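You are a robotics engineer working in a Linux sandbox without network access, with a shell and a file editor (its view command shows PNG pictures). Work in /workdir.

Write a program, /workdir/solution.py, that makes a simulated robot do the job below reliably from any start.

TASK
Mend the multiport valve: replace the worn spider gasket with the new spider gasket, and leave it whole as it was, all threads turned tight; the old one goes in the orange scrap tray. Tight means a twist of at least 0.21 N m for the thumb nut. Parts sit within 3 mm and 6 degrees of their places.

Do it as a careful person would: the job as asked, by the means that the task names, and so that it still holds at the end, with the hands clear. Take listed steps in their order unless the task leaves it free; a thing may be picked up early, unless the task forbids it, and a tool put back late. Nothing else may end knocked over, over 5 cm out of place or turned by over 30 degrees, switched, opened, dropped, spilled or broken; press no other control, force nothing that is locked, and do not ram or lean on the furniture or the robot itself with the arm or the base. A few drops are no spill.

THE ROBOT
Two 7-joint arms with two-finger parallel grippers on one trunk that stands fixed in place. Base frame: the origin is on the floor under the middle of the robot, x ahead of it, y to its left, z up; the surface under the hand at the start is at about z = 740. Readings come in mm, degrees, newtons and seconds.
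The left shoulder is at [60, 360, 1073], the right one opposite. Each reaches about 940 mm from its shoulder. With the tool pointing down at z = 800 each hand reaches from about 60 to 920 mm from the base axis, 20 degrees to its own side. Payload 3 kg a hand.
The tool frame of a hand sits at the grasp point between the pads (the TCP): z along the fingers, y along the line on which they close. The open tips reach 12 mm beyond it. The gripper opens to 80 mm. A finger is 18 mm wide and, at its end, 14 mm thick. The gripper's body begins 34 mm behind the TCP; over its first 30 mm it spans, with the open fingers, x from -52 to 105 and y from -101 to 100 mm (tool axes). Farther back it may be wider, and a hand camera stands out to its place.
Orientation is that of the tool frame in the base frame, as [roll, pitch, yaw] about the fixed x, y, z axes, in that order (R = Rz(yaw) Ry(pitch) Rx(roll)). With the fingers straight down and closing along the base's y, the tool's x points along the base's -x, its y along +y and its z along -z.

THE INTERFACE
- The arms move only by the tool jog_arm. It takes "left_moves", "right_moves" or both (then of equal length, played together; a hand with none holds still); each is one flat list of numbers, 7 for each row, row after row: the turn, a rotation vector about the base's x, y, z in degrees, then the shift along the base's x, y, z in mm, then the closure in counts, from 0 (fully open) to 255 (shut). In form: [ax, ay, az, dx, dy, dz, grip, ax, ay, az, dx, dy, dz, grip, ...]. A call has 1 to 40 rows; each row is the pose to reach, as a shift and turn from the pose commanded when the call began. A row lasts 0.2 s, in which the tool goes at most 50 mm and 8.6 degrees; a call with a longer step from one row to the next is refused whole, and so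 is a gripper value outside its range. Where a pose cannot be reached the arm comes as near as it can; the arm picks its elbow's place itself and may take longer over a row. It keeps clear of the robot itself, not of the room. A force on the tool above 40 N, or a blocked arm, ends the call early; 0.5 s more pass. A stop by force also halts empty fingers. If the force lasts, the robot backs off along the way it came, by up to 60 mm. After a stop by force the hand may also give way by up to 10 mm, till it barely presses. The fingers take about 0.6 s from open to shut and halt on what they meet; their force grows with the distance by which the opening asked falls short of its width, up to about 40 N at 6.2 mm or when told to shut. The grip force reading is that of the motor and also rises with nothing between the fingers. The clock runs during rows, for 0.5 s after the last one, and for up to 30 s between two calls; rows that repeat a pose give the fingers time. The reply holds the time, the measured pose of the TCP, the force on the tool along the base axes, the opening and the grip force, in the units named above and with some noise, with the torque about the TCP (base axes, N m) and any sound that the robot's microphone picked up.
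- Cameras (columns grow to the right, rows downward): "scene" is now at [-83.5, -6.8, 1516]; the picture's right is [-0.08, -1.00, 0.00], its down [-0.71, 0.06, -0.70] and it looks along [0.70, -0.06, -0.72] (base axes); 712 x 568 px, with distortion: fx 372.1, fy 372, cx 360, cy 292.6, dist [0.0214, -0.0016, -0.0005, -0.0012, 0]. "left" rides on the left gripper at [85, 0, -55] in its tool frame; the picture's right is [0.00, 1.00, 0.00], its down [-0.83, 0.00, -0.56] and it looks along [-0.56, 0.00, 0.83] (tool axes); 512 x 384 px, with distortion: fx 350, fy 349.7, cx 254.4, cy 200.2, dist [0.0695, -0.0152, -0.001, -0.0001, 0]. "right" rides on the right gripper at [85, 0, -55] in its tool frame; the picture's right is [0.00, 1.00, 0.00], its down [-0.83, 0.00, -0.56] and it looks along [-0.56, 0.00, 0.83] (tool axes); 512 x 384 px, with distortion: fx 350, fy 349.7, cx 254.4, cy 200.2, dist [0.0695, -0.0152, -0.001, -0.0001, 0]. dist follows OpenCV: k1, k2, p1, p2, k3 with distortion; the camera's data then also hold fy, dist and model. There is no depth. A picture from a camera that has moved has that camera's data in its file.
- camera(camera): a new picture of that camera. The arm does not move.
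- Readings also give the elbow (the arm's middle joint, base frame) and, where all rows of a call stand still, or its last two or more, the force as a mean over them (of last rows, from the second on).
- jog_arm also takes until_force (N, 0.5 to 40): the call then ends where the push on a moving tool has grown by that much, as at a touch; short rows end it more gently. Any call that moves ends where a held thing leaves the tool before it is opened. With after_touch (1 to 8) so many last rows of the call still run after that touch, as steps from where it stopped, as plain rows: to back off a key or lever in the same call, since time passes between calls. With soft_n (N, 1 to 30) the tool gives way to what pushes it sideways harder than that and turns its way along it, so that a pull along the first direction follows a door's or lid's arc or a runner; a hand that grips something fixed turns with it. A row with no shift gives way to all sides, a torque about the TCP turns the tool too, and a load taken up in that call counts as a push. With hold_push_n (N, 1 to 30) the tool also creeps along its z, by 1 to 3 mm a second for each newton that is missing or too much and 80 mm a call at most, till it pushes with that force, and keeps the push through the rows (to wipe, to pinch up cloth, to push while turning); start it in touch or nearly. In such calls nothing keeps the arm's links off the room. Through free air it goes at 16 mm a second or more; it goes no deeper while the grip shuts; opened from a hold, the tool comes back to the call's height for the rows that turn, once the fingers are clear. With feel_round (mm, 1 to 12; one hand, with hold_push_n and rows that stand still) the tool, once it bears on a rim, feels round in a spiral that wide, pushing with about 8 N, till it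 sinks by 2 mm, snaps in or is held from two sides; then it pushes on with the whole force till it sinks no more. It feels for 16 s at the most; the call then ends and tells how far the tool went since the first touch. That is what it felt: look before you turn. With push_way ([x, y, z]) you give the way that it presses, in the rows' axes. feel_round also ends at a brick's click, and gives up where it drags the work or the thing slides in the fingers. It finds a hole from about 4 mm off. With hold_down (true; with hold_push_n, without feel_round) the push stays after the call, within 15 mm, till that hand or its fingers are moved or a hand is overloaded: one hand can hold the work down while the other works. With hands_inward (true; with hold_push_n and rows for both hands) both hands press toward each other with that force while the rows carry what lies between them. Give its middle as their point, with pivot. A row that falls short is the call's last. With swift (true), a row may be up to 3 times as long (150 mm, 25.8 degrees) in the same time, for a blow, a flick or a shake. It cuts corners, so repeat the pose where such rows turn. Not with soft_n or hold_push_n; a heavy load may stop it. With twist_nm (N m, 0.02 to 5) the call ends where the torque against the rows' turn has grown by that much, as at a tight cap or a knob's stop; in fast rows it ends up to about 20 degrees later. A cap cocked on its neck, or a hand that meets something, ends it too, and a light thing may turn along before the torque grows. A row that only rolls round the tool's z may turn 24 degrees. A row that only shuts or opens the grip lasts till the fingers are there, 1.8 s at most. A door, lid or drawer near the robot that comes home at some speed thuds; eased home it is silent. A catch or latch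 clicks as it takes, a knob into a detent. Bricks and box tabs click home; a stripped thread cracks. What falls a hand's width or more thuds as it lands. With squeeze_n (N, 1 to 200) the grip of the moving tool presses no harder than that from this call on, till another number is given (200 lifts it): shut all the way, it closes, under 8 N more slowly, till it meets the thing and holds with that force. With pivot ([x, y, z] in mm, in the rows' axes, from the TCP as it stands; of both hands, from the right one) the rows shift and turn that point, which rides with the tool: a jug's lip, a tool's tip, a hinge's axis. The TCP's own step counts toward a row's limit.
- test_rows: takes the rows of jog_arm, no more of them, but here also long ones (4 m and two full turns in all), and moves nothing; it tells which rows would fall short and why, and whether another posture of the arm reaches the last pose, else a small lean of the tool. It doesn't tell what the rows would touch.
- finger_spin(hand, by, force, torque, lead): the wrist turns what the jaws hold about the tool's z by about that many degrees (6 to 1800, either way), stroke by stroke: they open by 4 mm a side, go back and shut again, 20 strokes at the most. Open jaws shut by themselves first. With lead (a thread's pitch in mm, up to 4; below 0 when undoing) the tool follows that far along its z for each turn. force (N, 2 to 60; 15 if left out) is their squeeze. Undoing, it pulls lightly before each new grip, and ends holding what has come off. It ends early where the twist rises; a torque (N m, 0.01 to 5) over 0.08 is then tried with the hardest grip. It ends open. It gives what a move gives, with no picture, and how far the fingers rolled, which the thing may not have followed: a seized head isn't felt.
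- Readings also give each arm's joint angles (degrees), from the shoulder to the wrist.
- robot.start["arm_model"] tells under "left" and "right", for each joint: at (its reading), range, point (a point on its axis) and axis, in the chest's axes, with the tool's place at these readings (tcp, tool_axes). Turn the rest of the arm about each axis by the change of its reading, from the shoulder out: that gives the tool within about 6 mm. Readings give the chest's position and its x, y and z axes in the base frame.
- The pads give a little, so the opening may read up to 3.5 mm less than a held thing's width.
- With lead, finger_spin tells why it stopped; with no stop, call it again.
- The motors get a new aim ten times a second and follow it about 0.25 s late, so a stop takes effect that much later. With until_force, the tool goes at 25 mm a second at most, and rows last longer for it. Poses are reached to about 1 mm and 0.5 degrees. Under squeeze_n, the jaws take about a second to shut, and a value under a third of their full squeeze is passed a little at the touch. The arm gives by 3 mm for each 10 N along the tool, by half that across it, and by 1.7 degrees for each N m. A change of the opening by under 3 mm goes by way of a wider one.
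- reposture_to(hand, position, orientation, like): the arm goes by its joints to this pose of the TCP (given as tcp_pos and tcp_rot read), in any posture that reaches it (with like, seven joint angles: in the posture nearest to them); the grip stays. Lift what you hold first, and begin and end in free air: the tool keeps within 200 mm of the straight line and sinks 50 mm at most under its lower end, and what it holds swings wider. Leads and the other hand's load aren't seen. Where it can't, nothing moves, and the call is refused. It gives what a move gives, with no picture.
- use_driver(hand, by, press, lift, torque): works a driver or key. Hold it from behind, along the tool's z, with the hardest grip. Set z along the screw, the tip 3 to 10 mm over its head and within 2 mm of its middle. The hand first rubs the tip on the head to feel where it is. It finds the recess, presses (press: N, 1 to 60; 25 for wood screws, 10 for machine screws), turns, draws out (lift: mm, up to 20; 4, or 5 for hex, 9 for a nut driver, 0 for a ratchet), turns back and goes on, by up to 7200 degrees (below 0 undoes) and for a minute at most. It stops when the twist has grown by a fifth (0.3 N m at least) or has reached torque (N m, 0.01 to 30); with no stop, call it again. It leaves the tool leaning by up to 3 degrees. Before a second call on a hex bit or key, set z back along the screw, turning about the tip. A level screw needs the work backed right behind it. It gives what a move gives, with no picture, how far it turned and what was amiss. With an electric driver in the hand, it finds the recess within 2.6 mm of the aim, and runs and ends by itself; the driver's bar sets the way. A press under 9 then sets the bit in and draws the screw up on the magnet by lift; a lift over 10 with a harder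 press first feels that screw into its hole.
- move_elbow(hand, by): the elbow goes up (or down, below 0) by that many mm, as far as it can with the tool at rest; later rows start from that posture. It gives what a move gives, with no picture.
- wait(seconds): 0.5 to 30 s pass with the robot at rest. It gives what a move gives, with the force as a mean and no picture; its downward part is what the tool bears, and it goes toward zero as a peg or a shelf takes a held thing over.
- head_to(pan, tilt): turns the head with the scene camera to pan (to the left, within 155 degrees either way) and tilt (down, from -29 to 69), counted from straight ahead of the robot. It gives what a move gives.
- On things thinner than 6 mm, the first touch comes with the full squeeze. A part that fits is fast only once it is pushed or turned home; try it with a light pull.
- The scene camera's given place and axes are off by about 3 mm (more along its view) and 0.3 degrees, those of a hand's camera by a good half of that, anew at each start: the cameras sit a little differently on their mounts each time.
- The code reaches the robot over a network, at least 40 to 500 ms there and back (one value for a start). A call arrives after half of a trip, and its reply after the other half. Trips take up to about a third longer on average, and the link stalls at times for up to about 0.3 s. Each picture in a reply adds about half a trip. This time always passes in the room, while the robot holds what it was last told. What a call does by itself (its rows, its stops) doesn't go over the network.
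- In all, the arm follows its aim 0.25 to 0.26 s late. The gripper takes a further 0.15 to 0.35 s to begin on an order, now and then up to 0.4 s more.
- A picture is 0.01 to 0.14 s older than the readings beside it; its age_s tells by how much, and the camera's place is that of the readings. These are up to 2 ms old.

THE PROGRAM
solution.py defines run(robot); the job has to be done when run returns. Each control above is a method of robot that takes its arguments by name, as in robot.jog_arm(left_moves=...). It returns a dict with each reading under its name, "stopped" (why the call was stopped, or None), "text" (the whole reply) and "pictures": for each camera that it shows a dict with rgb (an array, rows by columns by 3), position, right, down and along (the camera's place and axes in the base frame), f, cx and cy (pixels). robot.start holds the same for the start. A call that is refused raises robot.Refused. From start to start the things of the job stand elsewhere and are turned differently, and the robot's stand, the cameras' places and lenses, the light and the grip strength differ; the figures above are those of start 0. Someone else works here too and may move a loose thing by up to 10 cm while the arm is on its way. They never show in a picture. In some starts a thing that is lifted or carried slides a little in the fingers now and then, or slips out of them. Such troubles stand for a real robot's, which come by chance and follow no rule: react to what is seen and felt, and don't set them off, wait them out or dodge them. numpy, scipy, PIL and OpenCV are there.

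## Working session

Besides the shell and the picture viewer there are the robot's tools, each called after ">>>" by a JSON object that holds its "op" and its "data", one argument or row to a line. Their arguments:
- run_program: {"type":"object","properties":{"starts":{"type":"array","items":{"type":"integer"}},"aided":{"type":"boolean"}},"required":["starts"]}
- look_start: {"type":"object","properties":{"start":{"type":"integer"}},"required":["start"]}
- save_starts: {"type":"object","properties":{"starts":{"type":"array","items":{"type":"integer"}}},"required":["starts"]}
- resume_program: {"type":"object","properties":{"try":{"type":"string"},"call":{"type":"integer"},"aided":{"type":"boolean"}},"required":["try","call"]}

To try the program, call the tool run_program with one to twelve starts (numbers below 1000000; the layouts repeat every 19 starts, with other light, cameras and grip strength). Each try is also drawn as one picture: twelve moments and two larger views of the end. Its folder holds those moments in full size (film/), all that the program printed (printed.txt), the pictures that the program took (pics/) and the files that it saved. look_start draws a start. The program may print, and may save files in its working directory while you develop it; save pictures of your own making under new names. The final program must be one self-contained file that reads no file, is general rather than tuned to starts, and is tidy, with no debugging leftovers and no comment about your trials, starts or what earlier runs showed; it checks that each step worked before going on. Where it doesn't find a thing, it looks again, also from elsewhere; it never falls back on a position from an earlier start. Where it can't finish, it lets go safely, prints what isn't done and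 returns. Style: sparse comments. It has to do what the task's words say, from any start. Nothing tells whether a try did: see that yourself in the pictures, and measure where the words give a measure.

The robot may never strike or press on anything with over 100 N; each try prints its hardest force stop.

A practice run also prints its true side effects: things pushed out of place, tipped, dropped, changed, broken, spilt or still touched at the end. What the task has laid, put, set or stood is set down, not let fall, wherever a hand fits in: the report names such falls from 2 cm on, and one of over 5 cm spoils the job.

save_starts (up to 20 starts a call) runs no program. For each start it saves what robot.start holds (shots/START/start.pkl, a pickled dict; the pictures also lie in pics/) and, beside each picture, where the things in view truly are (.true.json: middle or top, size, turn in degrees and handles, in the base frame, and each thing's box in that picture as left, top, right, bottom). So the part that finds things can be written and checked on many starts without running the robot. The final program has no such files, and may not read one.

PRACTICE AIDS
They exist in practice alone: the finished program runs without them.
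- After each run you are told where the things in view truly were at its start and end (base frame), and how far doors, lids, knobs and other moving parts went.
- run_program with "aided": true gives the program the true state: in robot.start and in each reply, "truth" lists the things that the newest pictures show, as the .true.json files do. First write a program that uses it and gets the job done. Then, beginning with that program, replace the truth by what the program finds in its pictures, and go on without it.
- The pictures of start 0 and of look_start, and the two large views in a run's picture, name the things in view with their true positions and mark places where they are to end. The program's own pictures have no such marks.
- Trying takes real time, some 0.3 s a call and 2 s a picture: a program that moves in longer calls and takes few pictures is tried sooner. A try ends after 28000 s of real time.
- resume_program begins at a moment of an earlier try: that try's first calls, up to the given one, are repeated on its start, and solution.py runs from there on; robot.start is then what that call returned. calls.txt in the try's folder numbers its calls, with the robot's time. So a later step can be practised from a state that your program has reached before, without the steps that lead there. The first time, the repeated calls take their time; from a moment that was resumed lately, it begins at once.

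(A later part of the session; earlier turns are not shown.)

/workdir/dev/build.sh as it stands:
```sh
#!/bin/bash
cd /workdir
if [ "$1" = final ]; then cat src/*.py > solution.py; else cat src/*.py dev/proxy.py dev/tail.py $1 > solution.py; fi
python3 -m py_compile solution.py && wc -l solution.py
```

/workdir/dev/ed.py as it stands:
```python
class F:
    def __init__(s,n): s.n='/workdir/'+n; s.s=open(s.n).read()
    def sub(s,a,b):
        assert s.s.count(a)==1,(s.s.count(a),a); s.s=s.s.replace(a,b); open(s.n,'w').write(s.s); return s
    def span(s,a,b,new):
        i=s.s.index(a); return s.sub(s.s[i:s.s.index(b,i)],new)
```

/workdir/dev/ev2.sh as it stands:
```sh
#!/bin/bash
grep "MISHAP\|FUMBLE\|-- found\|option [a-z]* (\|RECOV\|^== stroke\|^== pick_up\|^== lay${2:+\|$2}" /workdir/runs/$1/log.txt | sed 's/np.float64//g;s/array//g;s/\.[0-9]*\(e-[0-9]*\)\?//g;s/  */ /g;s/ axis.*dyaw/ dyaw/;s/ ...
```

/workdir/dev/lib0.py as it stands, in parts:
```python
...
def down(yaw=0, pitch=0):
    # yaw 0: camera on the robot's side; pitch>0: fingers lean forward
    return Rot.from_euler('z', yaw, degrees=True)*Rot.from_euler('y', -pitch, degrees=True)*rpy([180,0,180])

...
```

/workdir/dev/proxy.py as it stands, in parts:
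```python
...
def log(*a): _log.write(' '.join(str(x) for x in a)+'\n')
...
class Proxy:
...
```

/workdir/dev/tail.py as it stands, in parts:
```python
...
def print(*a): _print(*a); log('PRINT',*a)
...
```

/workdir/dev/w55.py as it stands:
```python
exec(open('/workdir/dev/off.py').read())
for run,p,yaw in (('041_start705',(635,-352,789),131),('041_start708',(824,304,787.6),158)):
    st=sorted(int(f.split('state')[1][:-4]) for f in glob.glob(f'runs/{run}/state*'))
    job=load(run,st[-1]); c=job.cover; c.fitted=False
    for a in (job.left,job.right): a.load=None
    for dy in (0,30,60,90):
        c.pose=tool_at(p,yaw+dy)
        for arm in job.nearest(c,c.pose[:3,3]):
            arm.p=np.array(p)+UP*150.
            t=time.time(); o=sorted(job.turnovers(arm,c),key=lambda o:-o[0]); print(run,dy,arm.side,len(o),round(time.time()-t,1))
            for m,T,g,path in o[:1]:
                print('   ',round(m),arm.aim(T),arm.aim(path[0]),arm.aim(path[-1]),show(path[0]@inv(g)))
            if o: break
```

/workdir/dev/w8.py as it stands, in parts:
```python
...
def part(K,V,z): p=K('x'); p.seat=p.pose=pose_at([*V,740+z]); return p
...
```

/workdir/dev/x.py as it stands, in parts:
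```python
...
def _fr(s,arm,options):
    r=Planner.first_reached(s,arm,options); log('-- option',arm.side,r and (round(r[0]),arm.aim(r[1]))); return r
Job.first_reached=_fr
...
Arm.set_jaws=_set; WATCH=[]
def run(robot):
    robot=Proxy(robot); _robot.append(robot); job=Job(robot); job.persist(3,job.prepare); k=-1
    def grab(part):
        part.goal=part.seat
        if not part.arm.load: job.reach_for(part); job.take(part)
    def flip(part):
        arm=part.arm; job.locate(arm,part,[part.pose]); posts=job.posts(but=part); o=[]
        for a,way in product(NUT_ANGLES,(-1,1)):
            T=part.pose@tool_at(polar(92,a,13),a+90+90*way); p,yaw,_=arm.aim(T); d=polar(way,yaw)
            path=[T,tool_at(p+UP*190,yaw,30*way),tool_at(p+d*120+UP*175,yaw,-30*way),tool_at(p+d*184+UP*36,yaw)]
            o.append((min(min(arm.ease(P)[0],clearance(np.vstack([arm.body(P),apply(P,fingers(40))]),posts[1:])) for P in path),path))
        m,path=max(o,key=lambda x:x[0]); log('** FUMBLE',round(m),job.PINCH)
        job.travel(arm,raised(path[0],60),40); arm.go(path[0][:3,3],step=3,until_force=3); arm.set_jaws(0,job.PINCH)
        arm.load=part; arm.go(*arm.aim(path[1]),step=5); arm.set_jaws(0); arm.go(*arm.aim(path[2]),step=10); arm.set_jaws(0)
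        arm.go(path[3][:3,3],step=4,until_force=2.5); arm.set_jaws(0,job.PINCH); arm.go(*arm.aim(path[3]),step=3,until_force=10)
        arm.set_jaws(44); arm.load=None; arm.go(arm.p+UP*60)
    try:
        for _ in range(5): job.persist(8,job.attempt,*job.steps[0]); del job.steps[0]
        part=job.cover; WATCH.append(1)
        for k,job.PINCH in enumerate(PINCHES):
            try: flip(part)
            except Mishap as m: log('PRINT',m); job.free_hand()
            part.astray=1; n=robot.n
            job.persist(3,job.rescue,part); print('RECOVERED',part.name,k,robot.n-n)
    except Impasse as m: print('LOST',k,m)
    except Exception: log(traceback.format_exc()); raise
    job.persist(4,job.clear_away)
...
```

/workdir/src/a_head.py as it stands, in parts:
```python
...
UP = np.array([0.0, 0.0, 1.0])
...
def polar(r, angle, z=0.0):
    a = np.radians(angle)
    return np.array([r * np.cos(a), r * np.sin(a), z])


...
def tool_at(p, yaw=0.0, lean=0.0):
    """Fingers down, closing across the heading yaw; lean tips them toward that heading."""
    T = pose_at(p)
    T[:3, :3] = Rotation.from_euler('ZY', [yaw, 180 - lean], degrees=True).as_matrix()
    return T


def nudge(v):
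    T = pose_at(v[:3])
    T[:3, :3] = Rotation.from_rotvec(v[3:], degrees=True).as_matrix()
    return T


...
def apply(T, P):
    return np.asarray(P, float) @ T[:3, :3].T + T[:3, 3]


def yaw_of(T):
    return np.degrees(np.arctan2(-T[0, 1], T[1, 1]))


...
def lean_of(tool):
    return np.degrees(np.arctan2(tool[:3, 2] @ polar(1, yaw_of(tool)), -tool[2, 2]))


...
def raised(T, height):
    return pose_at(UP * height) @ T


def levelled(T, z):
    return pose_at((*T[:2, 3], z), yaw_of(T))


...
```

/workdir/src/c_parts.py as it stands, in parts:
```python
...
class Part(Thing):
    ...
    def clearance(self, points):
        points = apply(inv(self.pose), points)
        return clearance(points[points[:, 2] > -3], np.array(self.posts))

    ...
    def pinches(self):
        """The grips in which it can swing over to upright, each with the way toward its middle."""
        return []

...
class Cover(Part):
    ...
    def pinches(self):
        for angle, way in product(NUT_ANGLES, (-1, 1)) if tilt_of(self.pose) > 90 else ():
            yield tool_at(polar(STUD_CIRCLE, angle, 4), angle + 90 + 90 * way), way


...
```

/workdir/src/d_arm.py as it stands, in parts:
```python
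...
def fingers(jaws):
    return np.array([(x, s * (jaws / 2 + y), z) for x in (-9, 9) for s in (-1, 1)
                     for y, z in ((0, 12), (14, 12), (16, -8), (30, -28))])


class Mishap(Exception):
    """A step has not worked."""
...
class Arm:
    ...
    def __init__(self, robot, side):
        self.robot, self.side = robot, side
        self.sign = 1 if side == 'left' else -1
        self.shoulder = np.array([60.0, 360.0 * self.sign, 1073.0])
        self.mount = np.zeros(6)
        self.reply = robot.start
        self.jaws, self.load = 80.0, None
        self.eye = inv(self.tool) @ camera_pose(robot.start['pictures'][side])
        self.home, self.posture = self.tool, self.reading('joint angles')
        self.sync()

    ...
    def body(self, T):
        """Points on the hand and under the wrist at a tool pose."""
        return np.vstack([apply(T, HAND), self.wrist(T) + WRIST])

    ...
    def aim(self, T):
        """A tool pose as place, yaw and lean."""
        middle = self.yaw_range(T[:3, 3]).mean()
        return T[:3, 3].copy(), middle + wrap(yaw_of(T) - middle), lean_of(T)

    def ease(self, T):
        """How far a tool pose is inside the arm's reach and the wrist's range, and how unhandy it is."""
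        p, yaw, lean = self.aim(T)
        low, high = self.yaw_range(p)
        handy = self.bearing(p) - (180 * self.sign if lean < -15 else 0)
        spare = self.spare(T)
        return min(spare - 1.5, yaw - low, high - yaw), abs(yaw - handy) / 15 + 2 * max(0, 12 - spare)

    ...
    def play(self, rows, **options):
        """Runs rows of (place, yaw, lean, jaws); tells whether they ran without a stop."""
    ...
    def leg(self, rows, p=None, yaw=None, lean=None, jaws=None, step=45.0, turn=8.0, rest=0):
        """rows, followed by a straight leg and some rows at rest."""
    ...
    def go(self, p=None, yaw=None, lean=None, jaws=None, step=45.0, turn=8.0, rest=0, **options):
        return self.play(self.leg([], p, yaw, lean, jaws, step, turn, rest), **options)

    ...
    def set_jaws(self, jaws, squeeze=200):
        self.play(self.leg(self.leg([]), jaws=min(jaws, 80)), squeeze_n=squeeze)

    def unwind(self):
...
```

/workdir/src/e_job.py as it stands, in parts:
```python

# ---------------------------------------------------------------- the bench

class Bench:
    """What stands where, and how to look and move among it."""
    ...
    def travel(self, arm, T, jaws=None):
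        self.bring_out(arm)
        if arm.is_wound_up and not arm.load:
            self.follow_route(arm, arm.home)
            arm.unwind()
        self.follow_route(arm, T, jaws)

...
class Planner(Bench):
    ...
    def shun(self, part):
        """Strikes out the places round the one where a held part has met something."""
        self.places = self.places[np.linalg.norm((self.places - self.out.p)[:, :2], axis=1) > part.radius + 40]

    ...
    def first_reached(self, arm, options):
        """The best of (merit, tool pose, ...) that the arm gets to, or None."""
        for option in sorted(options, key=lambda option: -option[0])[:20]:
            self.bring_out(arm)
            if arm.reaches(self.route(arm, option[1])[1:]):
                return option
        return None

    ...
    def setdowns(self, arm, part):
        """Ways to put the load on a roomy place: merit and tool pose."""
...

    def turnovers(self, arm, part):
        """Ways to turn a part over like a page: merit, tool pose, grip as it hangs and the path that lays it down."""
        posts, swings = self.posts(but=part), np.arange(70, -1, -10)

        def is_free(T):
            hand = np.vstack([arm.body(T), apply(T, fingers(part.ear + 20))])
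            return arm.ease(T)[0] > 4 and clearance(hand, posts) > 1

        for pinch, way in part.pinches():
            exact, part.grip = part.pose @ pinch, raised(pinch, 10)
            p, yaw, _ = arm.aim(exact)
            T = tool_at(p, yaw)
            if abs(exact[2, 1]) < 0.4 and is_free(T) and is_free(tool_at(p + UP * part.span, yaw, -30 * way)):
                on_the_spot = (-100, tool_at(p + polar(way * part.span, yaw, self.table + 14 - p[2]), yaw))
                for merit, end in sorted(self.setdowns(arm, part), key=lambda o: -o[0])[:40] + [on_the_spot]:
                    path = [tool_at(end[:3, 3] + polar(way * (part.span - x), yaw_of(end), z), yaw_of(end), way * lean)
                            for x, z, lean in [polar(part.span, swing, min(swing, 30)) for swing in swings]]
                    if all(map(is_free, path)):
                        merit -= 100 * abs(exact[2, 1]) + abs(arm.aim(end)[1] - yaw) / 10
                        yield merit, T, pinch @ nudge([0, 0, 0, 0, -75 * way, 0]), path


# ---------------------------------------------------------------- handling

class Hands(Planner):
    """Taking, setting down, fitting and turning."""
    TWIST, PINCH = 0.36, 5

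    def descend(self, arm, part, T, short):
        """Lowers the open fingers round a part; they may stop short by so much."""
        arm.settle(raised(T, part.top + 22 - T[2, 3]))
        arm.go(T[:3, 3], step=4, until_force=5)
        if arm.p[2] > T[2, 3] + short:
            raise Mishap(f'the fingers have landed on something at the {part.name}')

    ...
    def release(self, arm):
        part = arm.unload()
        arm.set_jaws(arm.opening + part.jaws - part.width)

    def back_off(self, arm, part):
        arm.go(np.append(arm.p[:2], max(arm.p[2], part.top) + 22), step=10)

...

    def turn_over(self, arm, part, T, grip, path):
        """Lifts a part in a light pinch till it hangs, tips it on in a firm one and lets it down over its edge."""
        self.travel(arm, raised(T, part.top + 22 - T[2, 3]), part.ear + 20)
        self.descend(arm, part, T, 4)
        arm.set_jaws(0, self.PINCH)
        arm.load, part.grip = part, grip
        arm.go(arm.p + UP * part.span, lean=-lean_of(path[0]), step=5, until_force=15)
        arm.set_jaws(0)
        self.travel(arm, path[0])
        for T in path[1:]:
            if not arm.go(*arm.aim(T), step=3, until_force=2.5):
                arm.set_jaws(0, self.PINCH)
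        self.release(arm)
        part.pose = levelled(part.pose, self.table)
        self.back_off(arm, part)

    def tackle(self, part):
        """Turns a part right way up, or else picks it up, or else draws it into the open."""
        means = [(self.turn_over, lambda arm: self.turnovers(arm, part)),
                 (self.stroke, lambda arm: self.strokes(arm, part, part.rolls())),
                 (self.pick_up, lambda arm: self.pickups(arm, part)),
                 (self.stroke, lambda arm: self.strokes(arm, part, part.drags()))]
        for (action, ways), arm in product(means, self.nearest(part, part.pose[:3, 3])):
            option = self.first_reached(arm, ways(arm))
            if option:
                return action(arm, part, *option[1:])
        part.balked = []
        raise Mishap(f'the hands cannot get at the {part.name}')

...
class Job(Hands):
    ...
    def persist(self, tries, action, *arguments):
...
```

```bash
cd /workdir; cp old/solution_033.py solution.py; sed -n '/FUMBLE/,$p' runs/045_start703/log.txt | grep -v "pair\|-- spot\|test_rows\|cam camera" | sed 's/ J\[.*//;s/np.float64//g' | cut -c1-190 | head -150
```

```text
** FUMBLE -7 5
#139 445.6 jog right_m=19 p[704.6 -777.6 813.5] r[179.9 0.1 55.3] F[-0.4 0.8 0.3] Mz-0.01 w39.5 g0.0
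#140 450.2 jog right_m=20,until_f=3 p[704.4 -777.7 752.6] r[179.9 0.1 55.3] F[0.0 0.2 -0.7] Mz-0.01 w39.5 g0.1
#141 453.4 jog right_m=2,squeeze=5 p[704.4 -777.6 752.5] r[179.9 0.1 55.3] F[0.2 0.3 -0.8] Mz-0.02 w25.9 g3.9
#142 461.7 jog right_m=38 p[704.7 -777.7 943.6] r[179.9 -29.9 55.1] F[0.8 0.6 -1.7] Mz0.01 w25.9 g3.7
   T valve cover [721.0, -778.0, 820.0] yaw -29.0 tilt 94 [691.0, 949.0]
#144 463.3 jog right_m=2,squeeze=200 p[704.5 -777.9 942.9] r[179.9 -29.9 55.1] F[0.5 -0.1 -1.8] Mz0.02 w25.8 g35.8
#145 466.7 jog right_m=13 p[771.6 -679.8 927.8] r[179.7 29.8 54.9] F[0.2 0.0 -1.6] Mz0.01 w25.8 g35.8
   T valve cover [738.0, -750.0, 832.0] yaw 10.0 tilt 136 [727.0, 938.0]
#147 468.0 jog right_m=2,squeeze=200 p[771.6 -679.8 927.9] r[179.7 29.7 54.9] F[0.0 0.9 -1.2] Mz0.01 w25.8 g36.1
#148 469.2 jog right_m=39,until_f=2.5 p[773.0 -676.2 920.3] r[179.7 29.7 54.9] F[-0.6 0.5 -2.2] Mz0.0 w25.8 g36.2
     >> right hand out of reach, approached as far as the arm can: row 3 (row 3: the arm is stretched; short by 4.0 mm and 0.0 degrees)
   T valve cover [741.0, -746.0, 824.0] yaw 10.0 tilt 135 [717.0, 930.0]
#150 470.5 jog right_m=2,squeeze=5 p[771.7 -676.1 919.9] r[180.0 30.0 55.1] F[-0.6 0.8 -1.4] Mz0.01 w25.9 g5.3
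#151 471.9 jog right_m=40,until_f=10 p[774.8 -673.5 918.3] r[179.9 28.4 55.2] F[0.5 0.5 -1.6] Mz0.0 w25.6 g4.6
     >> stopped in row 4 (right hand): the force on the tool changed by as much as was asked; the commanded pose now lies on the row's line, as far along as the tool got
   T valve cover [791.0, -674.0, 804.0] yaw -35.0 tilt 90 [677.0, 931.0]
#153 473.5 jog right_m=2,squeeze=200 p[773.0 -674.7 918.0] r[-179.9 28.2 55.3] F[-0.3 -0.2 0.2] Mz0.02 w43.8 g0.1
#154 474.5 jog right_m=2 p[770.8 -674.4 966.3] r[179.9 28.1 55.4] F[-0.1 1.1 -0.3] Mz0.01 w43.8 g0.1
     >> right hand out of reach, approached as far as the arm can: row 2 (row 2: the arm is stretched; short by 11.0 mm and 0.0 degrees)
== rescue cover
== find cover
#155 484.0 jog right_m=40 p[694.9 -656.0 1007.9] r[-179.9 -0.1 -41.9] F[-0.5 -1.0 -0.7] Mz0.0 w79.9 g0.1
#156 486.4 jog right_m=9 p[741.6 -694.2 1029.6] r[-180.0 -30.1 -26.3] F[-0.9 1.1 -0.4] Mz0.03 w79.9 g0.0
-- sightings [ 843. -585.  779.] t180 q0.94; [ 843. -585.  779.] t180 q0.94; [ 847. -588.  779.] t180 q0.83; [ 847. -588.  779.] t180 q0.83; [ 843. -590.  779.] t180 q0.73;
#158 498.1 jog right_m=33 p[811.5 -574.7 898.2] r[-180.0 -0.2 163.9] F[-1.1 -0.5 0.2] Mz-0.01 w79.9 g0.1
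-- found cover [ 843.96 -587.52  788.24] yaw 108.7 tilt 179.8 axis [-0. -0. -1.]  | est-true [-0.96 -0.69  1.74] dyaw -0.3 true [850.0, -602.0, 763.0] yaw 109.0 tilt 180
#160 500.5 jog right_m=7 p[617.9 -483.3 911.4] r[-179.9 -0.2 167.1] F[-0.3 0.1 -0.9] Mz-0.01 w79.9 g0.0
-- lies_at cover False [-503.98   -2.59  -40.17] yaw 0.0 tilt 179.8 q 0.19  | est-true [-0.96 -0.69  1.74] dyaw -0.3 true [850.0, -602.0, 763.0] yaw 109.0 tilt 180
-- lies_at cover False [-0.   -0.   47.83] yaw 0.0 tilt 179.8 q 0.19  | est-true [-0.96 -0.69  1.74] dyaw -0.3 true [850.0, -602.0, 763.0] yaw 109.0 tilt 180
-- option right (-2, (array([ 755.64, -561.74,  784.45]), (163.7278872686876), (7.016709298534876e-15)))
== turn_over cover
#163 513.3 jog right_m=29 p[757.3 -561.3 811.5] r[179.9 -0.1 -16.4] F[-0.6 -0.6 -0.4] Mz-0.01 w46.1 g0.0
#164 514.3 jog right_m=2 p[755.2 -561.7 810.3] r[179.9 -0.1 -16.4] F[-0.5 -0.6 -0.3] Mz0.0 w46.1 g0.1
#165 516.3 jog right_m=7,until_f=5 p[755.0 -560.3 784.1] r[-179.6 0.0 -16.4] F[0.9 0.2 -0.6] Mz-0.02 w46.1 g0.1
#166 520.7 jog right_m=2,squeeze=5 p[755.0 -560.4 784.3] r[-179.6 0.0 -16.4] F[-0.1 0.1 0.3] Mz-0.04 w26.0 g11.4
     >> stopped in row 2 (right hand): the held thing left the tool; the commanded pose is now the measured one
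#167 527.9 jog right_m=33,until_f=15 p[755.0 -560.2 948.4] r[-179.9 -29.9 -16.5] F[-0.3 0.3 -0.2] Mz-0.04 w25.7 g3.7
   T valve cover [760.0, -576.0, 832.0] yaw 52.0 tilt 106 [703.0, 961.0]
#169 529.1 jog right_m=2,squeeze=200 p[755.1 -560.2 949.4] r[-179.9 -29.8 -16.5] F[-0.4 0.1 -1.5] Mz0.0 w26.0 g36.5
#170 537.8 jog right_m=40 p[711.7 -643.2 937.3] r[179.9 9.0 179.8] F[-0.1 0.0 -2.4] Mz0.0 w26.0 g36.6
#171 542.9 jog right_m=22 p[717.7 -699.2 908.0] r[-179.9 30.0 -179.8] F[0.2 0.0 -1.0] Mz-0.01 w26.0 g36.4
#172 545.5 jog right_m=10,until_f=2.5 p[691.3 -699.3 896.5] r[180.0 30.0 -179.8] F[0.2 0.1 -1.8] Mz0.01 w26.0 g36.4
#173 548.2 jog right_m=10,until_f=2.5 p[667.7 -699.3 879.8] r[-179.9 30.0 -179.8] F[0.2 0.3 -1.5] Mz-0.01 w26.0 g36.2
#174 551.0 jog right_m=10,until_f=2.5 p[649.1 -700.0 862.5] r[179.9 30.4 -179.9] F[-0.7 0.3 -1.8] Mz-0.02 w26.0 g36.4
     >> stopped in row 10 (right hand): the force on the tool changed by as much as was asked; the commanded pose now lies on the row's line, as far along as the tool got
   T valve cover [747.0, -686.0, 800.0] yaw -44.0 tilt 44 [694.0, 905.0]
#176 552.7 jog right_m=2,squeeze=5 p[649.4 -699.8 862.7] r[179.8 30.0 180.0] F[-0.2 1.1 -0.5] Mz0.0 w26.1 g3.8
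#177 555.5 jog right_m=11,until_f=2.5 p[632.0 -697.4 836.5] r[179.9 29.5 180.0] F[-0.3 0.1 0.0] Mz0.0 w25.9 g4.2
#178 558.1 jog right_m=10,until_f=2.5 p[619.4 -697.4 809.6] r[-179.8 19.8 179.9] F[0.8 -0.9 -0.4] Mz-0.04 w26.0 g4.4
#179 560.7 jog right_m=10,until_f=2.5 p[612.1 -697.2 782.4] r[-179.8 9.7 179.9] F[-0.3 0.0 -0.8] Mz0.0 w26.0 g4.0
#180 563.3 jog right_m=10,until_f=2.5 p[609.7 -698.4 753.6] r[-179.6 -0.4 179.9] F[-0.4 -0.1 -1.6] Mz0.0 w26.0 g4.1
#181 564.7 jog right_m=2,squeeze=200 p[609.9 -698.4 753.8] r[-179.8 -0.4 179.9] F[-0.4 0.9 0.3] Mz0.0 w44.0 g0.1
#182 566.6 jog right_m=6 p[609.5 -697.6 808.1] r[-179.8 -0.4 179.9] F[0.1 -0.2 0.9] Mz-0.01 w44.0 g0.1
== find cover
#183 574.1 jog right_m=32 p[613.7 -688.2 1029.0] r[-179.9 -30.6 -30.9] F[0.4 0.5 -0.3] Mz0.01 w80.0 g0.0
-- sightings [ 711. -702.  750.] t1 q0.96; [ 711. -702.  750.] t2 q0.96; [ 711. -702.  750.] t2 q0.96; [ 711. -702.  750.] t1 q0.96; [ 711. -702.  750.] t2 q0.96;
#185 585.9 jog right_m=33 p[681.7 -683.5 869.5] r[-179.8 -0.4 152.2] F[1.1 1.5 0.1] Mz0.0 w80.0 g0.1
-- found cover [ 712.25 -699.33  740.48] yaw 55.1 tilt 0.2 axis [ 0. -0.  1.]  | est-true [-0.54 -1.26  0.98] dyaw 0.1 true [722.0, -685.0, 763.0] yaw 55.0 tilt 0
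#187 588.3 jog right_m=7 p[616.0 -485.6 909.7] r[-179.8 -0.3 167.3] F[0.3 -0.8 0.3] Mz0.02 w80.0 g0.1
-- lies_at cover False [-463.67 -363.52  -87.93] yaw 0.0 tilt 0.2 q 0.22  | est-true [-0.54 -1.26  0.98] dyaw 0.1 true [722.0, -685.0, 763.0] yaw 55.0 tilt 0
-- lies_at cover True [-0.    0.    0.07] yaw 0.0 tilt 0.2 q 0.22  | est-true [-0.54 -1.26  0.98] dyaw 0.1 true [722.0, -685.0, 763.0] yaw 55.0 tilt 0
PRINT RECOVERED cover 0 34
#189 590.6 jog right_m=7 p[674.5 -679.1 889.4] r[-179.7 -0.3 152.6] F[-0.4 -0.1 0.1] Mz-0.02 w80.0 g0.0
-- locate cover [ 712.51 -699.38  740.02] yaw 55.1 tilt 0.1  | est-true [-0.28 -1.28  0.52] dyaw 0.1 true [722.0, -685.0, 763.0] yaw 55.0 tilt 0
** FUMBLE 13 3
#191 596.0 jog right_m=17 p[766.1 -623.2 812.8] r[-179.6 -0.3 -124.9] F[-0.1 0.3 0.4] Mz0.03 w40.1 g0.0
#192 601.1 jog right_m=20,until_f=3 p[765.9 -622.5 752.6] r[-179.6 -0.3 -124.9] F[-0.7 -0.7 0.7] Mz0.01 w40.1 g0.1
     >> stopped in row 20 (right hand): the force on the tool changed by as much as was asked; the commanded pose now lies on the row's line, as far along as the tool got
#193 605.4 jog right_m=2,squeeze=3 p[765.8 -622.9 752.5] r[179.8 -0.2 -124.9] F[0.2 0.0 -0.2] Mz0.01 w25.9 g3.6
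#194 613.8 jog right_m=39 p[765.3 -623.9 942.8] r[179.6 -30.1 -125.1] F[-0.5 0.5 -2.0] Mz0.03 w25.9 g4.0
   T valve cover [760.0, -632.0, 846.0] yaw -35.0 tilt 95 [755.0, 936.0]
#196 615.5 jog right_m=2,squeeze=200 p[765.2 -624.3 943.3] r[179.7 -30.1 -125.1] F[0.3 -0.3 -0.9] Mz0.01 w25.7 g35.3
#197 618.9 jog right_m=13 p[696.6 -722.4 927.5] r[179.9 29.7 -125.0] F[-0.1 -0.4 -2.4] Mz0.03 w25.8 g36.1
   T valve cover [732.0, -672.0, 853.0] yaw -35.0 tilt 139 [777.0, 930.0]
#199 620.0 jog right_m=2,squeeze=200 p[696.7 -722.1 927.4] r[179.9 29.7 -125.0] F[0.0 0.1 -2.5] Mz-0.01 w25.7 g36.0
#200 624.5 jog right_m=39,until_f=2.5 p[680.0 -746.6 866.5] r[179.6 30.4 -125.1] F[0.0 0.5 -2.1] Mz-0.02 w25.7 g35.1
     >> stopped in row 19 (right hand): the force on the tool changed by as much as was asked; the commanded pose now lies on the row's line, as far along as the tool got
   T valve cover [716.0, -694.0, 794.0] yaw -35.0 tilt 140 [719.0, 869.0]
#202 625.6 jog right_m=2,squeeze=3 p[680.6 -746.1 867.3] r[179.7 30.1 -125.1] F[-0.5 -0.6 -0.4] Mz0.03 w25.8 g4.5
#203 632.0 jog right_m=29,until_f=10 p[659.8 -773.8 790.0] r[-179.9 -0.2 -125.1] F[0.6 -0.8 -0.1] Mz-0.03 w26.2 g5.4
   T valve cover [713.0, -698.0, 764.0] yaw -35.0 tilt 180 [739.0, 788.0]
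#205 633.4 jog right_m=2,squeeze=200 p[659.5 -773.9 788.6] r[-179.6 -0.5 -125.1] F[-0.3 -0.1 -0.7] Mz0.0 w44.4 g0.0
#206 634.5 jog right_m=2 p[661.2 -773.2 849.3] r[-180.0 -0.4 -125.1] F[0.8 0.0 0.1] Mz0.01 w44.4 g0.1
== rescue cover
== find cover
#207 640.6 jog right_m=25 p[696.6 -690.0 1028.6] r[180.0 -30.2 -27.4] F[-0.3 0.2 0.0] Mz0.02 w79.8 g0.0
-- sightings [ 724. -683.  780.] t179 q1.00; [ 724. -683.  780.] t179 q1.00; [ 720. -685.  780.] t179 q0.82; [ 720. -685.  780.] t179 q0.82; [ 723. -687.  780.] t180 q0.81;
#209 652.7 jog right_m=33 p[695.6 -668.3 898.2] r[179.9 -0.3 154.1] F[0.0 -0.2 -0.2] Mz-0.01 w79.8 g0.0
-- found cover [ 722.64 -684.8   788.33] yaw 55.0 tilt 179.5 axis [-0.    0.01 -1.  ]  | est-true [-0.62 -0.73  1.77] dyaw 0.0 true [714.0, -697.0, 763.0] yaw 55.0 tilt 180
#211 655.1 jog right_m=7 p[616.7 -486.6 911.0] r[179.9 -0.6 167.3] F[-0.2 0.7 -0.2] Mz-0.01 w79.8 g0.0
-- lies_at cover False [-445.48 -364.12  -40.07] yaw 0.0 tilt 179.5 q 0.22  | est-true [-0.62 -0.73  1.77] dyaw 0.0 true [714.0, -697.0, 763.0] yaw 55.0 tilt 180
-- lies_at cover False [ 0.    0.   47.93] yaw 0.0 tilt 179.5 q 0.22  | est-true [-0.62 -0.73  1.77] dyaw 0.0 true [714.0, -697.0, 763.0] yaw 55.0 tilt 180
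-- option right (-38, (array([ 691.14, -598.33,  785.13]), (110.01856178818673), (7.016709298534876e-15)))
== turn_over cover
#214 665.1 jog right_m=22 p[690.5 -597.8 810.9] r[-179.7 -0.5 -70.1] F[-0.2 0.3 0.4] Mz-0.03 w45.8 g0.0
#215 666.1 jog right_m=2 p[691.7 -597.3 810.8] r[179.7 0.1 -69.7] F[0.5 -0.2 0.5] Mz0.01 w45.8 g0.0
#216 667.2 jog right_m=2 p[691.7 -598.6 811.9] r[-179.8 -0.1 -70.3] F[0.1 -0.9 0.1] Mz0.01 w45.8 g0.1
#217 669.2 jog right_m=7,until_f=5 p[691.4 -598.8 785.0] r[-179.8 -0.1 -70.3] F[-0.2 0.2 -0.1] Mz0.02 w45.8 g0.0
#218 672.2 jog right_m=2,squeeze=3 p[691.3 -598.8 784.9] r[-179.8 -0.1 -70.2] F[0.0 0.7 0.1] Mz0.03 w25.9 g3.9
#219 679.5 jog right_m=33,until_f=15 p[692.3 -599.8 949.1] r[-179.8 -30.0 -70.1] F[0.1 -0.1 -1.8] Mz-0.04 w25.8 g2.9
   T valve cover [681.0, -608.0, 830.0] yaw 1.0 tilt 104 [701.0, 960.0]
#221 681.1 jog right_m=2,squeeze=200 p[692.3 -600.0 948.7] r[-179.8 -30.0 -70.1] F[-0.3 -0.3 -1.4] Mz0.0 w25.7 g35.7
#222 685.9 jog right_m=35 p[815.8 -469.7 1122.4] r[-179.7 20.1 -99.4] F[-0.6 -0.3 -1.2] Mz-0.01 w25.7 g36.6
     >> right hand out of reach, approached as far as the arm can: row 20 (row 20: the arm is stretched; short by 12.0 mm and 1.0 degrees)
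#223 694.5 jog right_m=40,until_f=2.5 p[826.4 -469.1 1003.5] r[-180.0 25.3 -102.2] F[1.1 -0.1 -2.4] Mz0.01 w25.7 g36.3
#224 700.8 jog right_m=36,until_f=2.5 p[833.3 -468.8 924.4] r[-180.0 28.8 -104.3] F[-0.1 0.0 -1.8] Mz0.01 w25.7 g36.6
     >> stopped in row 29 (right hand): the force on the tool changed by as much as was asked; the commanded pose now lies on the row's line, as far along as the tool got
   T valve cover [845.0, -369.0, 860.0] yaw 31.0 tilt 45 [753.0, 966.0]
#226 701.9 jog right_m=2,squeeze=3 p[833.6 -468.6 924.8] r[179.9 29.3 -104.4] F[-1.2 0.2 -0.9] Mz0.01 w25.8 g4.5
#227 703.4 jog right_m=17,until_f=2.5 p[833.0 -471.5 919.6] r[179.7 29.2 -104.5] F[0.8 -1.0 -0.5] Mz-0.04 w26.4 g5.1
     >> stopped in row 4 (right hand): the force on the tool changed by as much as was asked; the commanded pose now lies on the row's line, as far along as the tool got
   T valve cover [819.0, -454.0, 801.0] yaw -27.0 tilt 99 [673.0, 930.0]
#229 704.5 jog right_m=2,squeeze=3 p[832.9 -471.4 919.3] r[-179.8 29.4 -104.3] F[0.6 -0.3 -0.6] Mz-0.01 w26.4 g5.3
#230 705.6 jog right_m=25,until_f=2.5 p[833.2 -472.3 919.1] r[-179.8 29.4 -104.2] F[0.9 0.0 -1.2] Mz0.0 w26.4 g5.3
     >> stopped in row 3 (right hand): the force on the tool changed by as much as was asked; the commanded pose now lies on the row's line, as far along as the tool got
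   T valve cover [819.0, -455.0, 802.0] yaw -27.0 tilt 98 [673.0, 930.0]
#232 706.8 jog right_m=2,squeeze=3 p[833.3 -472.2 919.4] r[-179.8 29.4 -104.2] F[0.1 0.5 -0.1] Mz-0.03 w26.4 g5.5
#233 708.0 jog right_m=34,until_f=2.5 p[832.9 -474.3 918.2] r[-179.8 29.4 -104.3] F[-0.2 0.3 0.7] Mz0.0 w26.3 g6.0
     >> stopped in row 3 (right hand): the force on the tool changed by as much as was asked; the commanded pose now lies on the row's line, as far along as the tool got
   T valve cover [819.0, -455.0, 801.0] yaw -26.0 tilt 98 [673.0, 930.0]
#235 709.2 jog right_m=2,squeeze=3 p[832.9 -473.5 917.9] r[180.0 29.4 -104.7] F[0.2 -1.1 -0.7] Mz0.0 w26.1 g5.3
#236 710.3 jog right_m=40,until_f=2.5 p[831.8 -474.5 917.2] r[180.0 29.4 -104.8] F[-0.3 -0.3 -1.6] Mz-0.03 w26.4 g5.9
     >> stopped in row 2 (right hand): the force on the tool changed by as much as was asked; the commanded pose now lies on the row's line, as far along as the tool got
   T valve cover [818.0, -455.0, 802.0] yaw -26.0 tilt 97 [673.0, 930.0]
#238 711.4 jog right_m=2,squeeze=3 p[832.0 -473.7 917.5] r[-179.9 28.9 -104.7] F[0.2 -0.3 -0.8] Mz-0.01 w26.3 g5.3
#239 712.5 jog right_m=40,until_f=2.5 p[831.9 -473.8 916.3] r[180.0 29.0 -104.8] F[0.1 0.5 -2.0] Mz-0.03 w26.3 g3.1
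     >> stopped in row 2 (right hand): the force on the tool changed by as much as was asked; the commanded pose now lies on the row's line, as far along as the tool got
   T valve cover [819.0, -455.0, 802.0] yaw -26.0 tilt 98 [673.0, 931.0]
#241 713.7 jog right_m=2,squeeze=3 p[832.0 -473.9 916.7] r[180.0 29.0 -104.7] F[0.0 0.7 -1.0] Mz0.0 w26.3 g2.2
#242 714.9 jog right_m=40,until_f=2.5 p[831.6 -475.5 913.6] r[179.8 27.7 -104.9] F[0.4 -0.7 -0.8] Mz0.02 w26.3 g3.4
     >> stopped in row 3 (right hand): the force on the tool changed by as much as was asked; the commanded pose now lies on the row's line, as far along as the tool got
   T valve cover [819.0, -457.0, 802.0] yaw -29.0 tilt 99 [673.0, 931.0]
#244 716.1 jog right_m=2,squeeze=3 p[831.8 -474.3 914.2] r[179.9 27.8 -104.9] F[0.2 0.2 -0.3] Mz-0.01 w26.3 g3.1
#245 717.5 jog right_m=2,squeeze=200 p[831.8 -474.5 914.1] r[179.8 27.8 -104.9] F[0.1 -0.3 0.4] Mz-0.01 w45.4 g0.1
#246 718.6 jog right_m=3 p[832.5 -474.4 936.7] r[179.8 27.8 -105.0] F[0.7 -0.5 0.9] Mz0.01 w45.4 g0.0
== find cover
#247 725.1 jog right_m=27 p[828.8 -416.2 1029.0] r[-179.9 -30.1 -4.2] F[-0.3 0.8 0.0] Mz-0.04 w80.0 g0.0
-- sightings [ 834. -403.  783.] t173 q0.97; [ 834. -403.  783.] t173 q0.97; [ 834. -403.  783.] t173 q0.97; [ 831. -407.  782.] t174 q0.78; [ 831. -407.  782.] t174 q0.77;
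#249 744.5 jog right_m=33 p[801.9 -401.1 901.1] r[-179.9 0.2 177.0] F[0.7 0.0 -0.9] Mz-0.02 w80.0 g0.0
-- found cover [ 830.83 -405.25  790.63] yaw 25.6 tilt 173.7 axis [ 0.08  0.08 -0.99]  | est-true [ 0.32 -0.29  1.6 ] dyaw -0.4 true [818.0, -410.0, 764.0] yaw 26.0 tilt 173
#251 746.7 jog right_m=6 p[655.8 -350.2 889.9] r[-179.9 0.3 -179.2] F[0.5 0.9 0.1] Mz0.05 w80.0 g0.0
#253 748.9 jog right_m=5 p[738.0 -301.5 890.4] r[-179.9 0.1 -175.3] F[0.1 -0.6 0.4] Mz0.03 w80.0 g0.2
#255 751.1 jog right_m=7 p[617.4 -483.5 910.3] r[180.0 0.2 167.4] F[0.1 -0.9 -0.5] Mz-0.04 w80.0 g0.1
-- lies_at cover False [   9.   -330.63  -37.77] yaw 0.0 tilt 173.7 q 0.23  | est-true [ 0.32 -0.29  1.6 ] dyaw -0.4 true [818.0, -410.0, 764.0] yaw 26.0 tilt 173
-- lies_at cover False [ 0.    0.   50.23] yaw 0.0 tilt 173.7 q 0.23  | est-true [ 0.32 -0.29  1.6 ] dyaw -0.4 true [818.0, -410.0, 764.0] yaw 26.0 tilt 173
-- option right (7, (array([ 748.51, -444.22,  777.05]), (25.631352756071493), (7.016709298534876e-15)))
== turn_over cover
#258 757.2 jog right_m=11 p[750.2 -442.3 822.7] r[-180.0 0.1 -154.2] F[1.1 0.9 -0.1] Mz-0.02 w45.9 g0.0
#259 758.2 jog right_m=2 p[747.8 -444.5 822.9] r[-180.0 0.1 -154.2] F[-0.3 0.9 0.9] Mz0.0 w45.9 g0.0
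```

```bash
cd /workdir; grep -n -B7 -A3 "MISHAP" runs/045_start704/log.txt | grep -v "pair\|-- spot\|test_rows\|cam camera" | sed 's/ J\[.*//;s/np.float64//g' | cut -c1-200 | head -60; echo; grep -n -B7 -A3 "MISHAP" runs/045_start703/log.txt | sed 's/ J\[.*//;s/np.float64//g' | cut -c1-250 | head -30
```

```text
71-#51 163.3 jog right_m=29 p[772.9 -59.9 868.3] r[179.8 0.1 37.9] F[-4.2 -2.5 0.4] Mz-0.01 w29.0 g35.0
72-#52 167.9 jog right_m=13 p[774.0 -59.6 867.9] r[179.8 0.1 179.7] F[-0.4 -2.8 0.8] Mz0.01 w28.5 g35.1
73-#53 169.4 jog right_m=4,until_f=10 p[773.3 -59.1 874.5] r[179.7 0.1 179.7] F[-0.6 -0.5 0.1] Mz-0.02 w28.5 g34.9
74-#54 170.8 jog right_m=3,until_f=15 p[773.3 -59.1 888.6] r[179.7 0.1 179.7] F[0.1 0.4 0.4] Mz-0.03 w28.5 g35.2
75-== set_down
76-#55 175.8 jog right_m=22 p[722.3 -237.5 788.7] r[179.6 0.0 149.9] F[0.7 -0.1 -0.4] Mz0.03 w0.1 g20.8
77-     >> heard: thud | stopped in row 22 (right hand): the held thing left the tool; the commanded pose is now the measured one
78:!! MISHAP in set_down the thumb nut 1 has slipped out
79-PRINT Trouble: the thumb nut 1 has slipped out.
80-== free_hand
81-#56 177.2 jog right_m=2,squeeze=200 p[722.3 -238.2 788.7] r[-179.9 -0.1 149.9] F[-1.0 0.0 -0.9] Mz-0.01 w14.2 g0.1
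--
144-#91 301.8 jog left_mo=29 p[627.2 14.9 869.0] r[-179.6 -0.3 -108.1] F[-1.1 -2.0 0.1] Mz0.01 w28.7 g34.4
145-#92 305.5 jog left_mo=9 p[627.7 14.5 867.7] r[-179.8 -0.1 119.4] F[0.0 -0.4 -0.2] Mz-0.02 w28.4 g34.9
146-#93 307.1 jog left_mo=4,until_f=10 p[628.0 14.4 875.2] r[-179.8 -0.1 119.4] F[-0.3 0.2 0.0] Mz-0.01 w28.4 g35.5
147-#94 308.4 jog left_mo=3,until_f=15 p[628.0 14.6 888.0] r[-179.8 -0.1 119.4] F[-0.7 0.7 -1.2] Mz0.03 w28.4 g34.8
148-== set_down
149-#95 310.5 jog left_mo=26 p[638.9 59.5 888.9] r[-179.9 -0.1 119.4] F[0.7 0.9 0.1] Mz0.03 w0.0 g21.4
150-     >> stopped in row 7 (left hand): the held thing left the tool; the commanded pose is now the measured one
151:!! MISHAP in set_down the thumb nut 2 has slipped out
152-PRINT Trouble: the thumb nut 2 has slipped out.
153-== free_hand
154-#96 311.9 jog left_mo=2,squeeze=200 p[638.7 59.4 887.6] r[-179.9 -0.1 119.4] F[-0.4 0.2 -0.6] Mz-0.01 w14.1 g0.1
--
179-== unscrew thumb nut 2
180-#106 341.3 jog left_mo=4 p[627.1 15.3 868.5] r[-179.8 0.0 134.4] F[-3.1 -2.6 0.0] Mz-0.14 w29.2 g34.9
181-#107 342.9 jog left_mo=4,until_f=10 p[628.0 15.8 875.3] r[-179.9 0.1 134.8] F[-0.7 0.5 0.2] Mz0.01 w29.2 g35.1
182-#108 344.2 jog left_mo=3,until_f=15 p[628.1 15.0 889.4] r[-179.9 0.0 134.7] F[0.4 0.3 -0.9] Mz0.01 w29.2 g34.9
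183-== set_down
184-#109 346.8 jog left_mo=26 p[638.7 65.2 883.3] r[180.0 -0.4 127.6] F[0.0 0.8 -0.3] Mz0.02 w0.0 g19.2
185-     >> heard: thud, thud | stopped in row 9 (left hand): the held thing left the tool; the commanded pose is now the measured one
186:!! MISHAP in set_down the thumb nut 2 has slipped out
187-PRINT Trouble: the thumb nut 2 has slipped out.
188-== free_hand
189-#110 348.3 jog left_mo=2,squeeze=200 p[638.6 65.0 883.2] r[180.0 -0.4 127.6] F[0.3 0.5 -1.0] Mz0.0 w14.0 g0.1
--
332-#195 610.0 jog left_mo=20 p[629.7 -94.6 999.4] r[179.9 -0.1 68.8] F[0.0 -0.4 -0.5] Mz0.01 w80.0 g0.2
335-#197 613.3 jog left_mo=11 p[650.4 -125.5 999.3] r[-179.8 -0.2 -1.0] F[-0.9 0.9 -0.2] Mz0.01 w80.0 g0.1
338:!! MISHAP in find the thumb nut 2 is not found
339-PRINT LOST -1 the thumb nut 2 is not found
340-== free_hand
341-#199 614.8 jog left_mo=2,squeeze=200 p[650.4 -125.5 999.4] r[-179.8 -0.3 -0.9] F[0.4 -0.5 -0.4] Mz-0.04 w80.0 g0.0

136-#98 347.9 jog right_m=3,until_f=15 p[627.4 -187.3 887.7] r[179.5 0.1 -120.1] F[0.6 -0.6 -0.4] Mz-0.01 w28.4 g37.5
137-== set_down
138-#99 354.0 jog right_m=27 p[790.5 -382.5 787.7] r[179.5 0.1 179.7] F[-0.1 0.4 -1.0] Mz-0.02 w28.4 g36.5
139-#100 354.0 cam camera=right
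140--- regard thumb nut 3 slide [-1.8  -0.83 -2.55] [ 0.07 -0.05  0.  ] q [1.   1.   1.   1.   1.   0.   0.99 1.  ]  | est-true [ 0.31 -0.31  1.25] dyaw 14.7 true [792.0, -383.0, 782.0] yaw 165.0 tilt 0
141-#101 355.9 jog right_m=14,until_f=3.5 p[789.1 -381.3 775.6] r[179.5 0.0 179.7] F[-0.1 0.6 -0.2] Mz-0.01 w28.4 g37.1
142-     >> stopped in row 5 (right hand): the force on the tool changed by as much as was asked; the commanded pose now lies on the row's line, as far along as the tool got
143:!! MISHAP in set_down the thumb nut 3 has not come down where it should
144-PRINT Trouble: the thumb nut 3 has not come down where it should.
145-== free_hand
146-== lay
```

```bash
cd /workdir; for d in runs/*_start704 runs/*_start711; do echo $d $(grep -c "slipped" $d/printed.txt) $(wc -l < $d/calls.txt); done; grep -c slipped runs/*/printed.txt | grep -v ":0" | sed 's/runs\///;s/\/printed.txt//' | tr '\n' ' '
python3 - <<'E'
exec(open('dev/ed.py').read())
f=F('src/d_arm.py')
f.sub("""        self.play(self.leg(self.leg([]), jaws=min(jaws, 80)), squeeze_n=squeeze)
""","""        options = {} if squeeze == self.squeeze else {'squeeze_n': squeeze}
        self.squeeze = squeeze
        self.play(self.leg(self.leg([]), jaws=min(jaws, 80)), **options)
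""")
f.sub("self.jaws, self.load = 80.0, None","self.jaws, self.squeeze, self.load = 80.0, 200, None")
f=F('src/e_job.py')
f.span("    def turnovers(","\n\n# ------",'''    def turnovers(self, arm, part):
        """Ways to turn a part over like a page: merit, tool pose, grip as it hangs and the arcs that lay it down."""
        posts = self.posts(but=part)

        def is_free(T):
            hand = np.vstack([arm.body(T), apply(T, fingers(part.ear + 20))])
            return arm.ease(T)[0] > 4 and clearance(hand, posts) > 1

        def arc_to(end, way):
            hinge, yaw = end[:3, 3] + polar(way * part.span, yaw_of(end)), yaw_of(end)
            for swing in range(70, -1, -10):
                across, up, _ = polar(part.span, swing)
                yield tool_at(hinge + polar(-way * across, yaw, up), yaw, way * min(swing, 30))

        for pinch, way in part.pinches():
            exact, part.grip = part.pose @ pinch, raised(pinch, 10)
            p, yaw, _ = arm.aim(exact)
            T = tool_at(p, yaw)
            if abs(exact[2, 1]) < 0.4 and is_free(T) and is_free(tool_at(p + UP * part.span, yaw, -30 * way)):
                ends = sorted(self.setdowns(arm, part), key=lambda option: -option[0])[:60]
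                ends.append((-100, tool_at(p + polar(way * part.span, yaw, self.table + 14 - p[2]), yaw)))
                arcs = [(merit - abs(arm.aim(end)[1] - yaw) / 10, *arc_to(end, way)) for merit, end in ends]
                arcs = [option for option in arcs if all(map(is_free, option[1:]))]
                if arcs:
                    merit = max(option[0] for option in arcs) + len(arcs) / 2 - 100 * abs(exact[2, 1])
                    yield merit, T, pinch @ nudge([0, 0, 0, 0, -75 * way, 0]), arcs
''')
f.span("    def turn_over(","    def tackle(",'''    def turn_over(self, arm, part, T, grip, arcs):
        """Lifts a part in a light pinch till it hangs, tips it on in a firm one and lets it down over its edge."""
        self.travel(arm, raised(T, part.top + 22 - T[2, 3]), part.ear + 20)
        self.descend(arm, part, T, 4)
        arm.set_jaws(0, self.PINCH)
        arm.load, part.grip = part, grip
        arm.go(arm.p + UP * part.span, lean=-lean_of(arcs[0][1]), step=5, until_force=15)
        arm.set_jaws(0)
        _, start, *path = self.first_reached(arm, arcs) or arcs[-1]
        self.travel(arm, start)
        for T in path:
            if not arm.go(*arm.aim(T), step=3, until_force=2.5):
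                arm.set_jaws(0, self.PINCH)
        if arm.p[2] > path[-1][2, 3] + 40:
            self.shun(part)
            raise Mishap(f'the {part.name} has not come down where it should')
        self.release(arm)
        part.pose = levelled(part.pose, self.table)
        self.back_off(arm, part)

''')
E
python3 - <<'E'
s=open('/workdir/dev/w55.py').read()
s=s.replace("for m,T,g,path in o[:1]:","for m,T,g,arcs in o[:1]:\n                path=max(arcs,key=lambda o:o[0])[1:]; print(len(arcs))").replace("(0,30,60,90)","(0,60)")
exec(s)
E
```

```text
runs/033_start704 0 353
runs/041_start704 0 279
runs/042_start704 0 162
runs/043_start704 0 198
runs/045_start704 3 201
runs/033_start711 1 435
runs/034_start711 0 333
runs/035_start711 2 34
runs/036_start711 0 206
runs/038_start711 0 197
runs/039_start711 0 188
runs/041_start711 1 327
runs/043_start711 0 882
017_start0:2 017_start2:1 018_start0:1 018_start2:2 021_start0:3 021_start2:1 023_start1:4 023_start14:1 023_start6:6 023_start9:5 025_start1:2 026_start2:5 026_start22:6 026_start24:8 026_start32:1 027_start114:2 027_start121:2 027_start126:2 027_start129:1 027_start130:1 027_start132:1 028_start304:7 028_start305:5 028_start306:2 028_start308:5 028_start309:6 028_start310:4 028_start311:1 028_start312:2 028_start316:2 028_start317:4 028_start318:1 028_start319:8 030_start494:6 030_start497:1 030_start498:3 030_start499:5 030_start501:7 030_start503:4 030_start504:1 030_start505:9 030_start506:7 030_start507:2 030_start510:2 030_start512:2 032_start612:2 032_start614:2 033_start711:1 035_start711:2 040_start707:1 041_start707:1 041_start711:1 043_start708:1 044_start762:2 044_start770:1 044_start771:2 045_start704:3 041_start705 0 right 4 9.8
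61
    32 (array([ 543.5, -361.6,  785. ]), np.float64(5.999999999999972), np.float64(7.0167092985348775e-15)) (array([ 684.4, -706.3,  908.3]), np.float64(60.0), np.float64(-30.00000000000001)) (array([ 738.3, -612.9,  754.2]), np.float64(60.0), np.float64(7.016709298534876e-15)) [ 653.2 -760.2  840.4] yaw -74.7 tilt 45.0 axis [-0.35, -0.61, 0.71]
041_start705 60 right 5 12.9
61
    37 (array([ 568.8, -288.1,  785. ]), np.float64(136.00000000000003), np.float64(7.016709298534876e-15)) (array([ 697.8, -663.9,  908.3]), np.float64(75.0), np.float64(29.999999999999996)) (array([ 669.9, -768.1,  754.2]), np.float64(75.0), np.float64(7.016709298534876e-15)) [ 713.9 -603.8  840.4] yaw 29.7 tilt 45.0 axis [0.18, 0.68, 0.71]
041_start708 0 left 3 1.8
7
    -44 (array([803.3, 393.6, 783.6]), np.float64(-77.0), np.float64(7.016709298534876e-15)) (array([817.4, 631.7, 908.3]), np.float64(-165.00000000000003), np.float64(-30.000000000000004)) (array([713.2, 603.8, 754.2]), np.float64(-165.00000000000003), np.float64(7.016709298534875e-15)) [877.5 647.9 840.4] yaw -30.3 tilt 45.0 axis [0.68, 0.18, 0.71]
041_start708 60 left 1 0.7
7
    -48 (array([736. , 330.9, 783.6]), np.float64(-17.0), np.float64(7.016709298534876e-15)) (array([817.4, 631.7, 908.3]), np.float64(-165.00000000000003), np.float64(-30.000000000000004)) (array([713.2, 603.8, 754.2]), np.float64(-165.00000000000003), np.float64(7.016709298534875e-15)) [877.5 647.9 840.4] yaw -30.3 tilt 45.0 axis [0.68, 0.18, 0.71]
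```

```bash
cd /workdir; python3 - <<'E'
a=open('dev/x9.py').read().replace("def run(robot):\n    robot=Proxy(robot); _robot.append(robot); job=Job(robot); job.persist(3,job.prepare)\n","def run9(robot,job):\n")
b=open('dev/x10.py').read().replace("def run(robot):\n    robot=Proxy(robot); _robot.append(robot); job=Job(robot); job.persist(3,job.prepare); k=-1\n","def run10(robot,job):\n    k=-1\n")
b=b.replace("log('-- option',arm.side,r and (round(r[0]),arm.aim(r[1])))","log('-- option',arm.side,r and (round(r[0]),arm.aim(r[1])))").replace("WATCH.append(1)","pass")
open('dev/x.py','w').write(a+b+"""
PINCHES=(5,5); SEED=4; TURN=30; CYCLES=2; PLAN={None:(0,(90,150),(40,90))}
def run(robot):
    robot=Proxy(robot); _robot.append(robot); job=Job(robot); job.persist(3,job.prepare)
    (run9 if job.valve[0,3]<700 and job.valve[1,3]<0 else run10)(robot,job)
""")
E
dev/build.sh dev/x.py
```

```text
1899 solution.py
```

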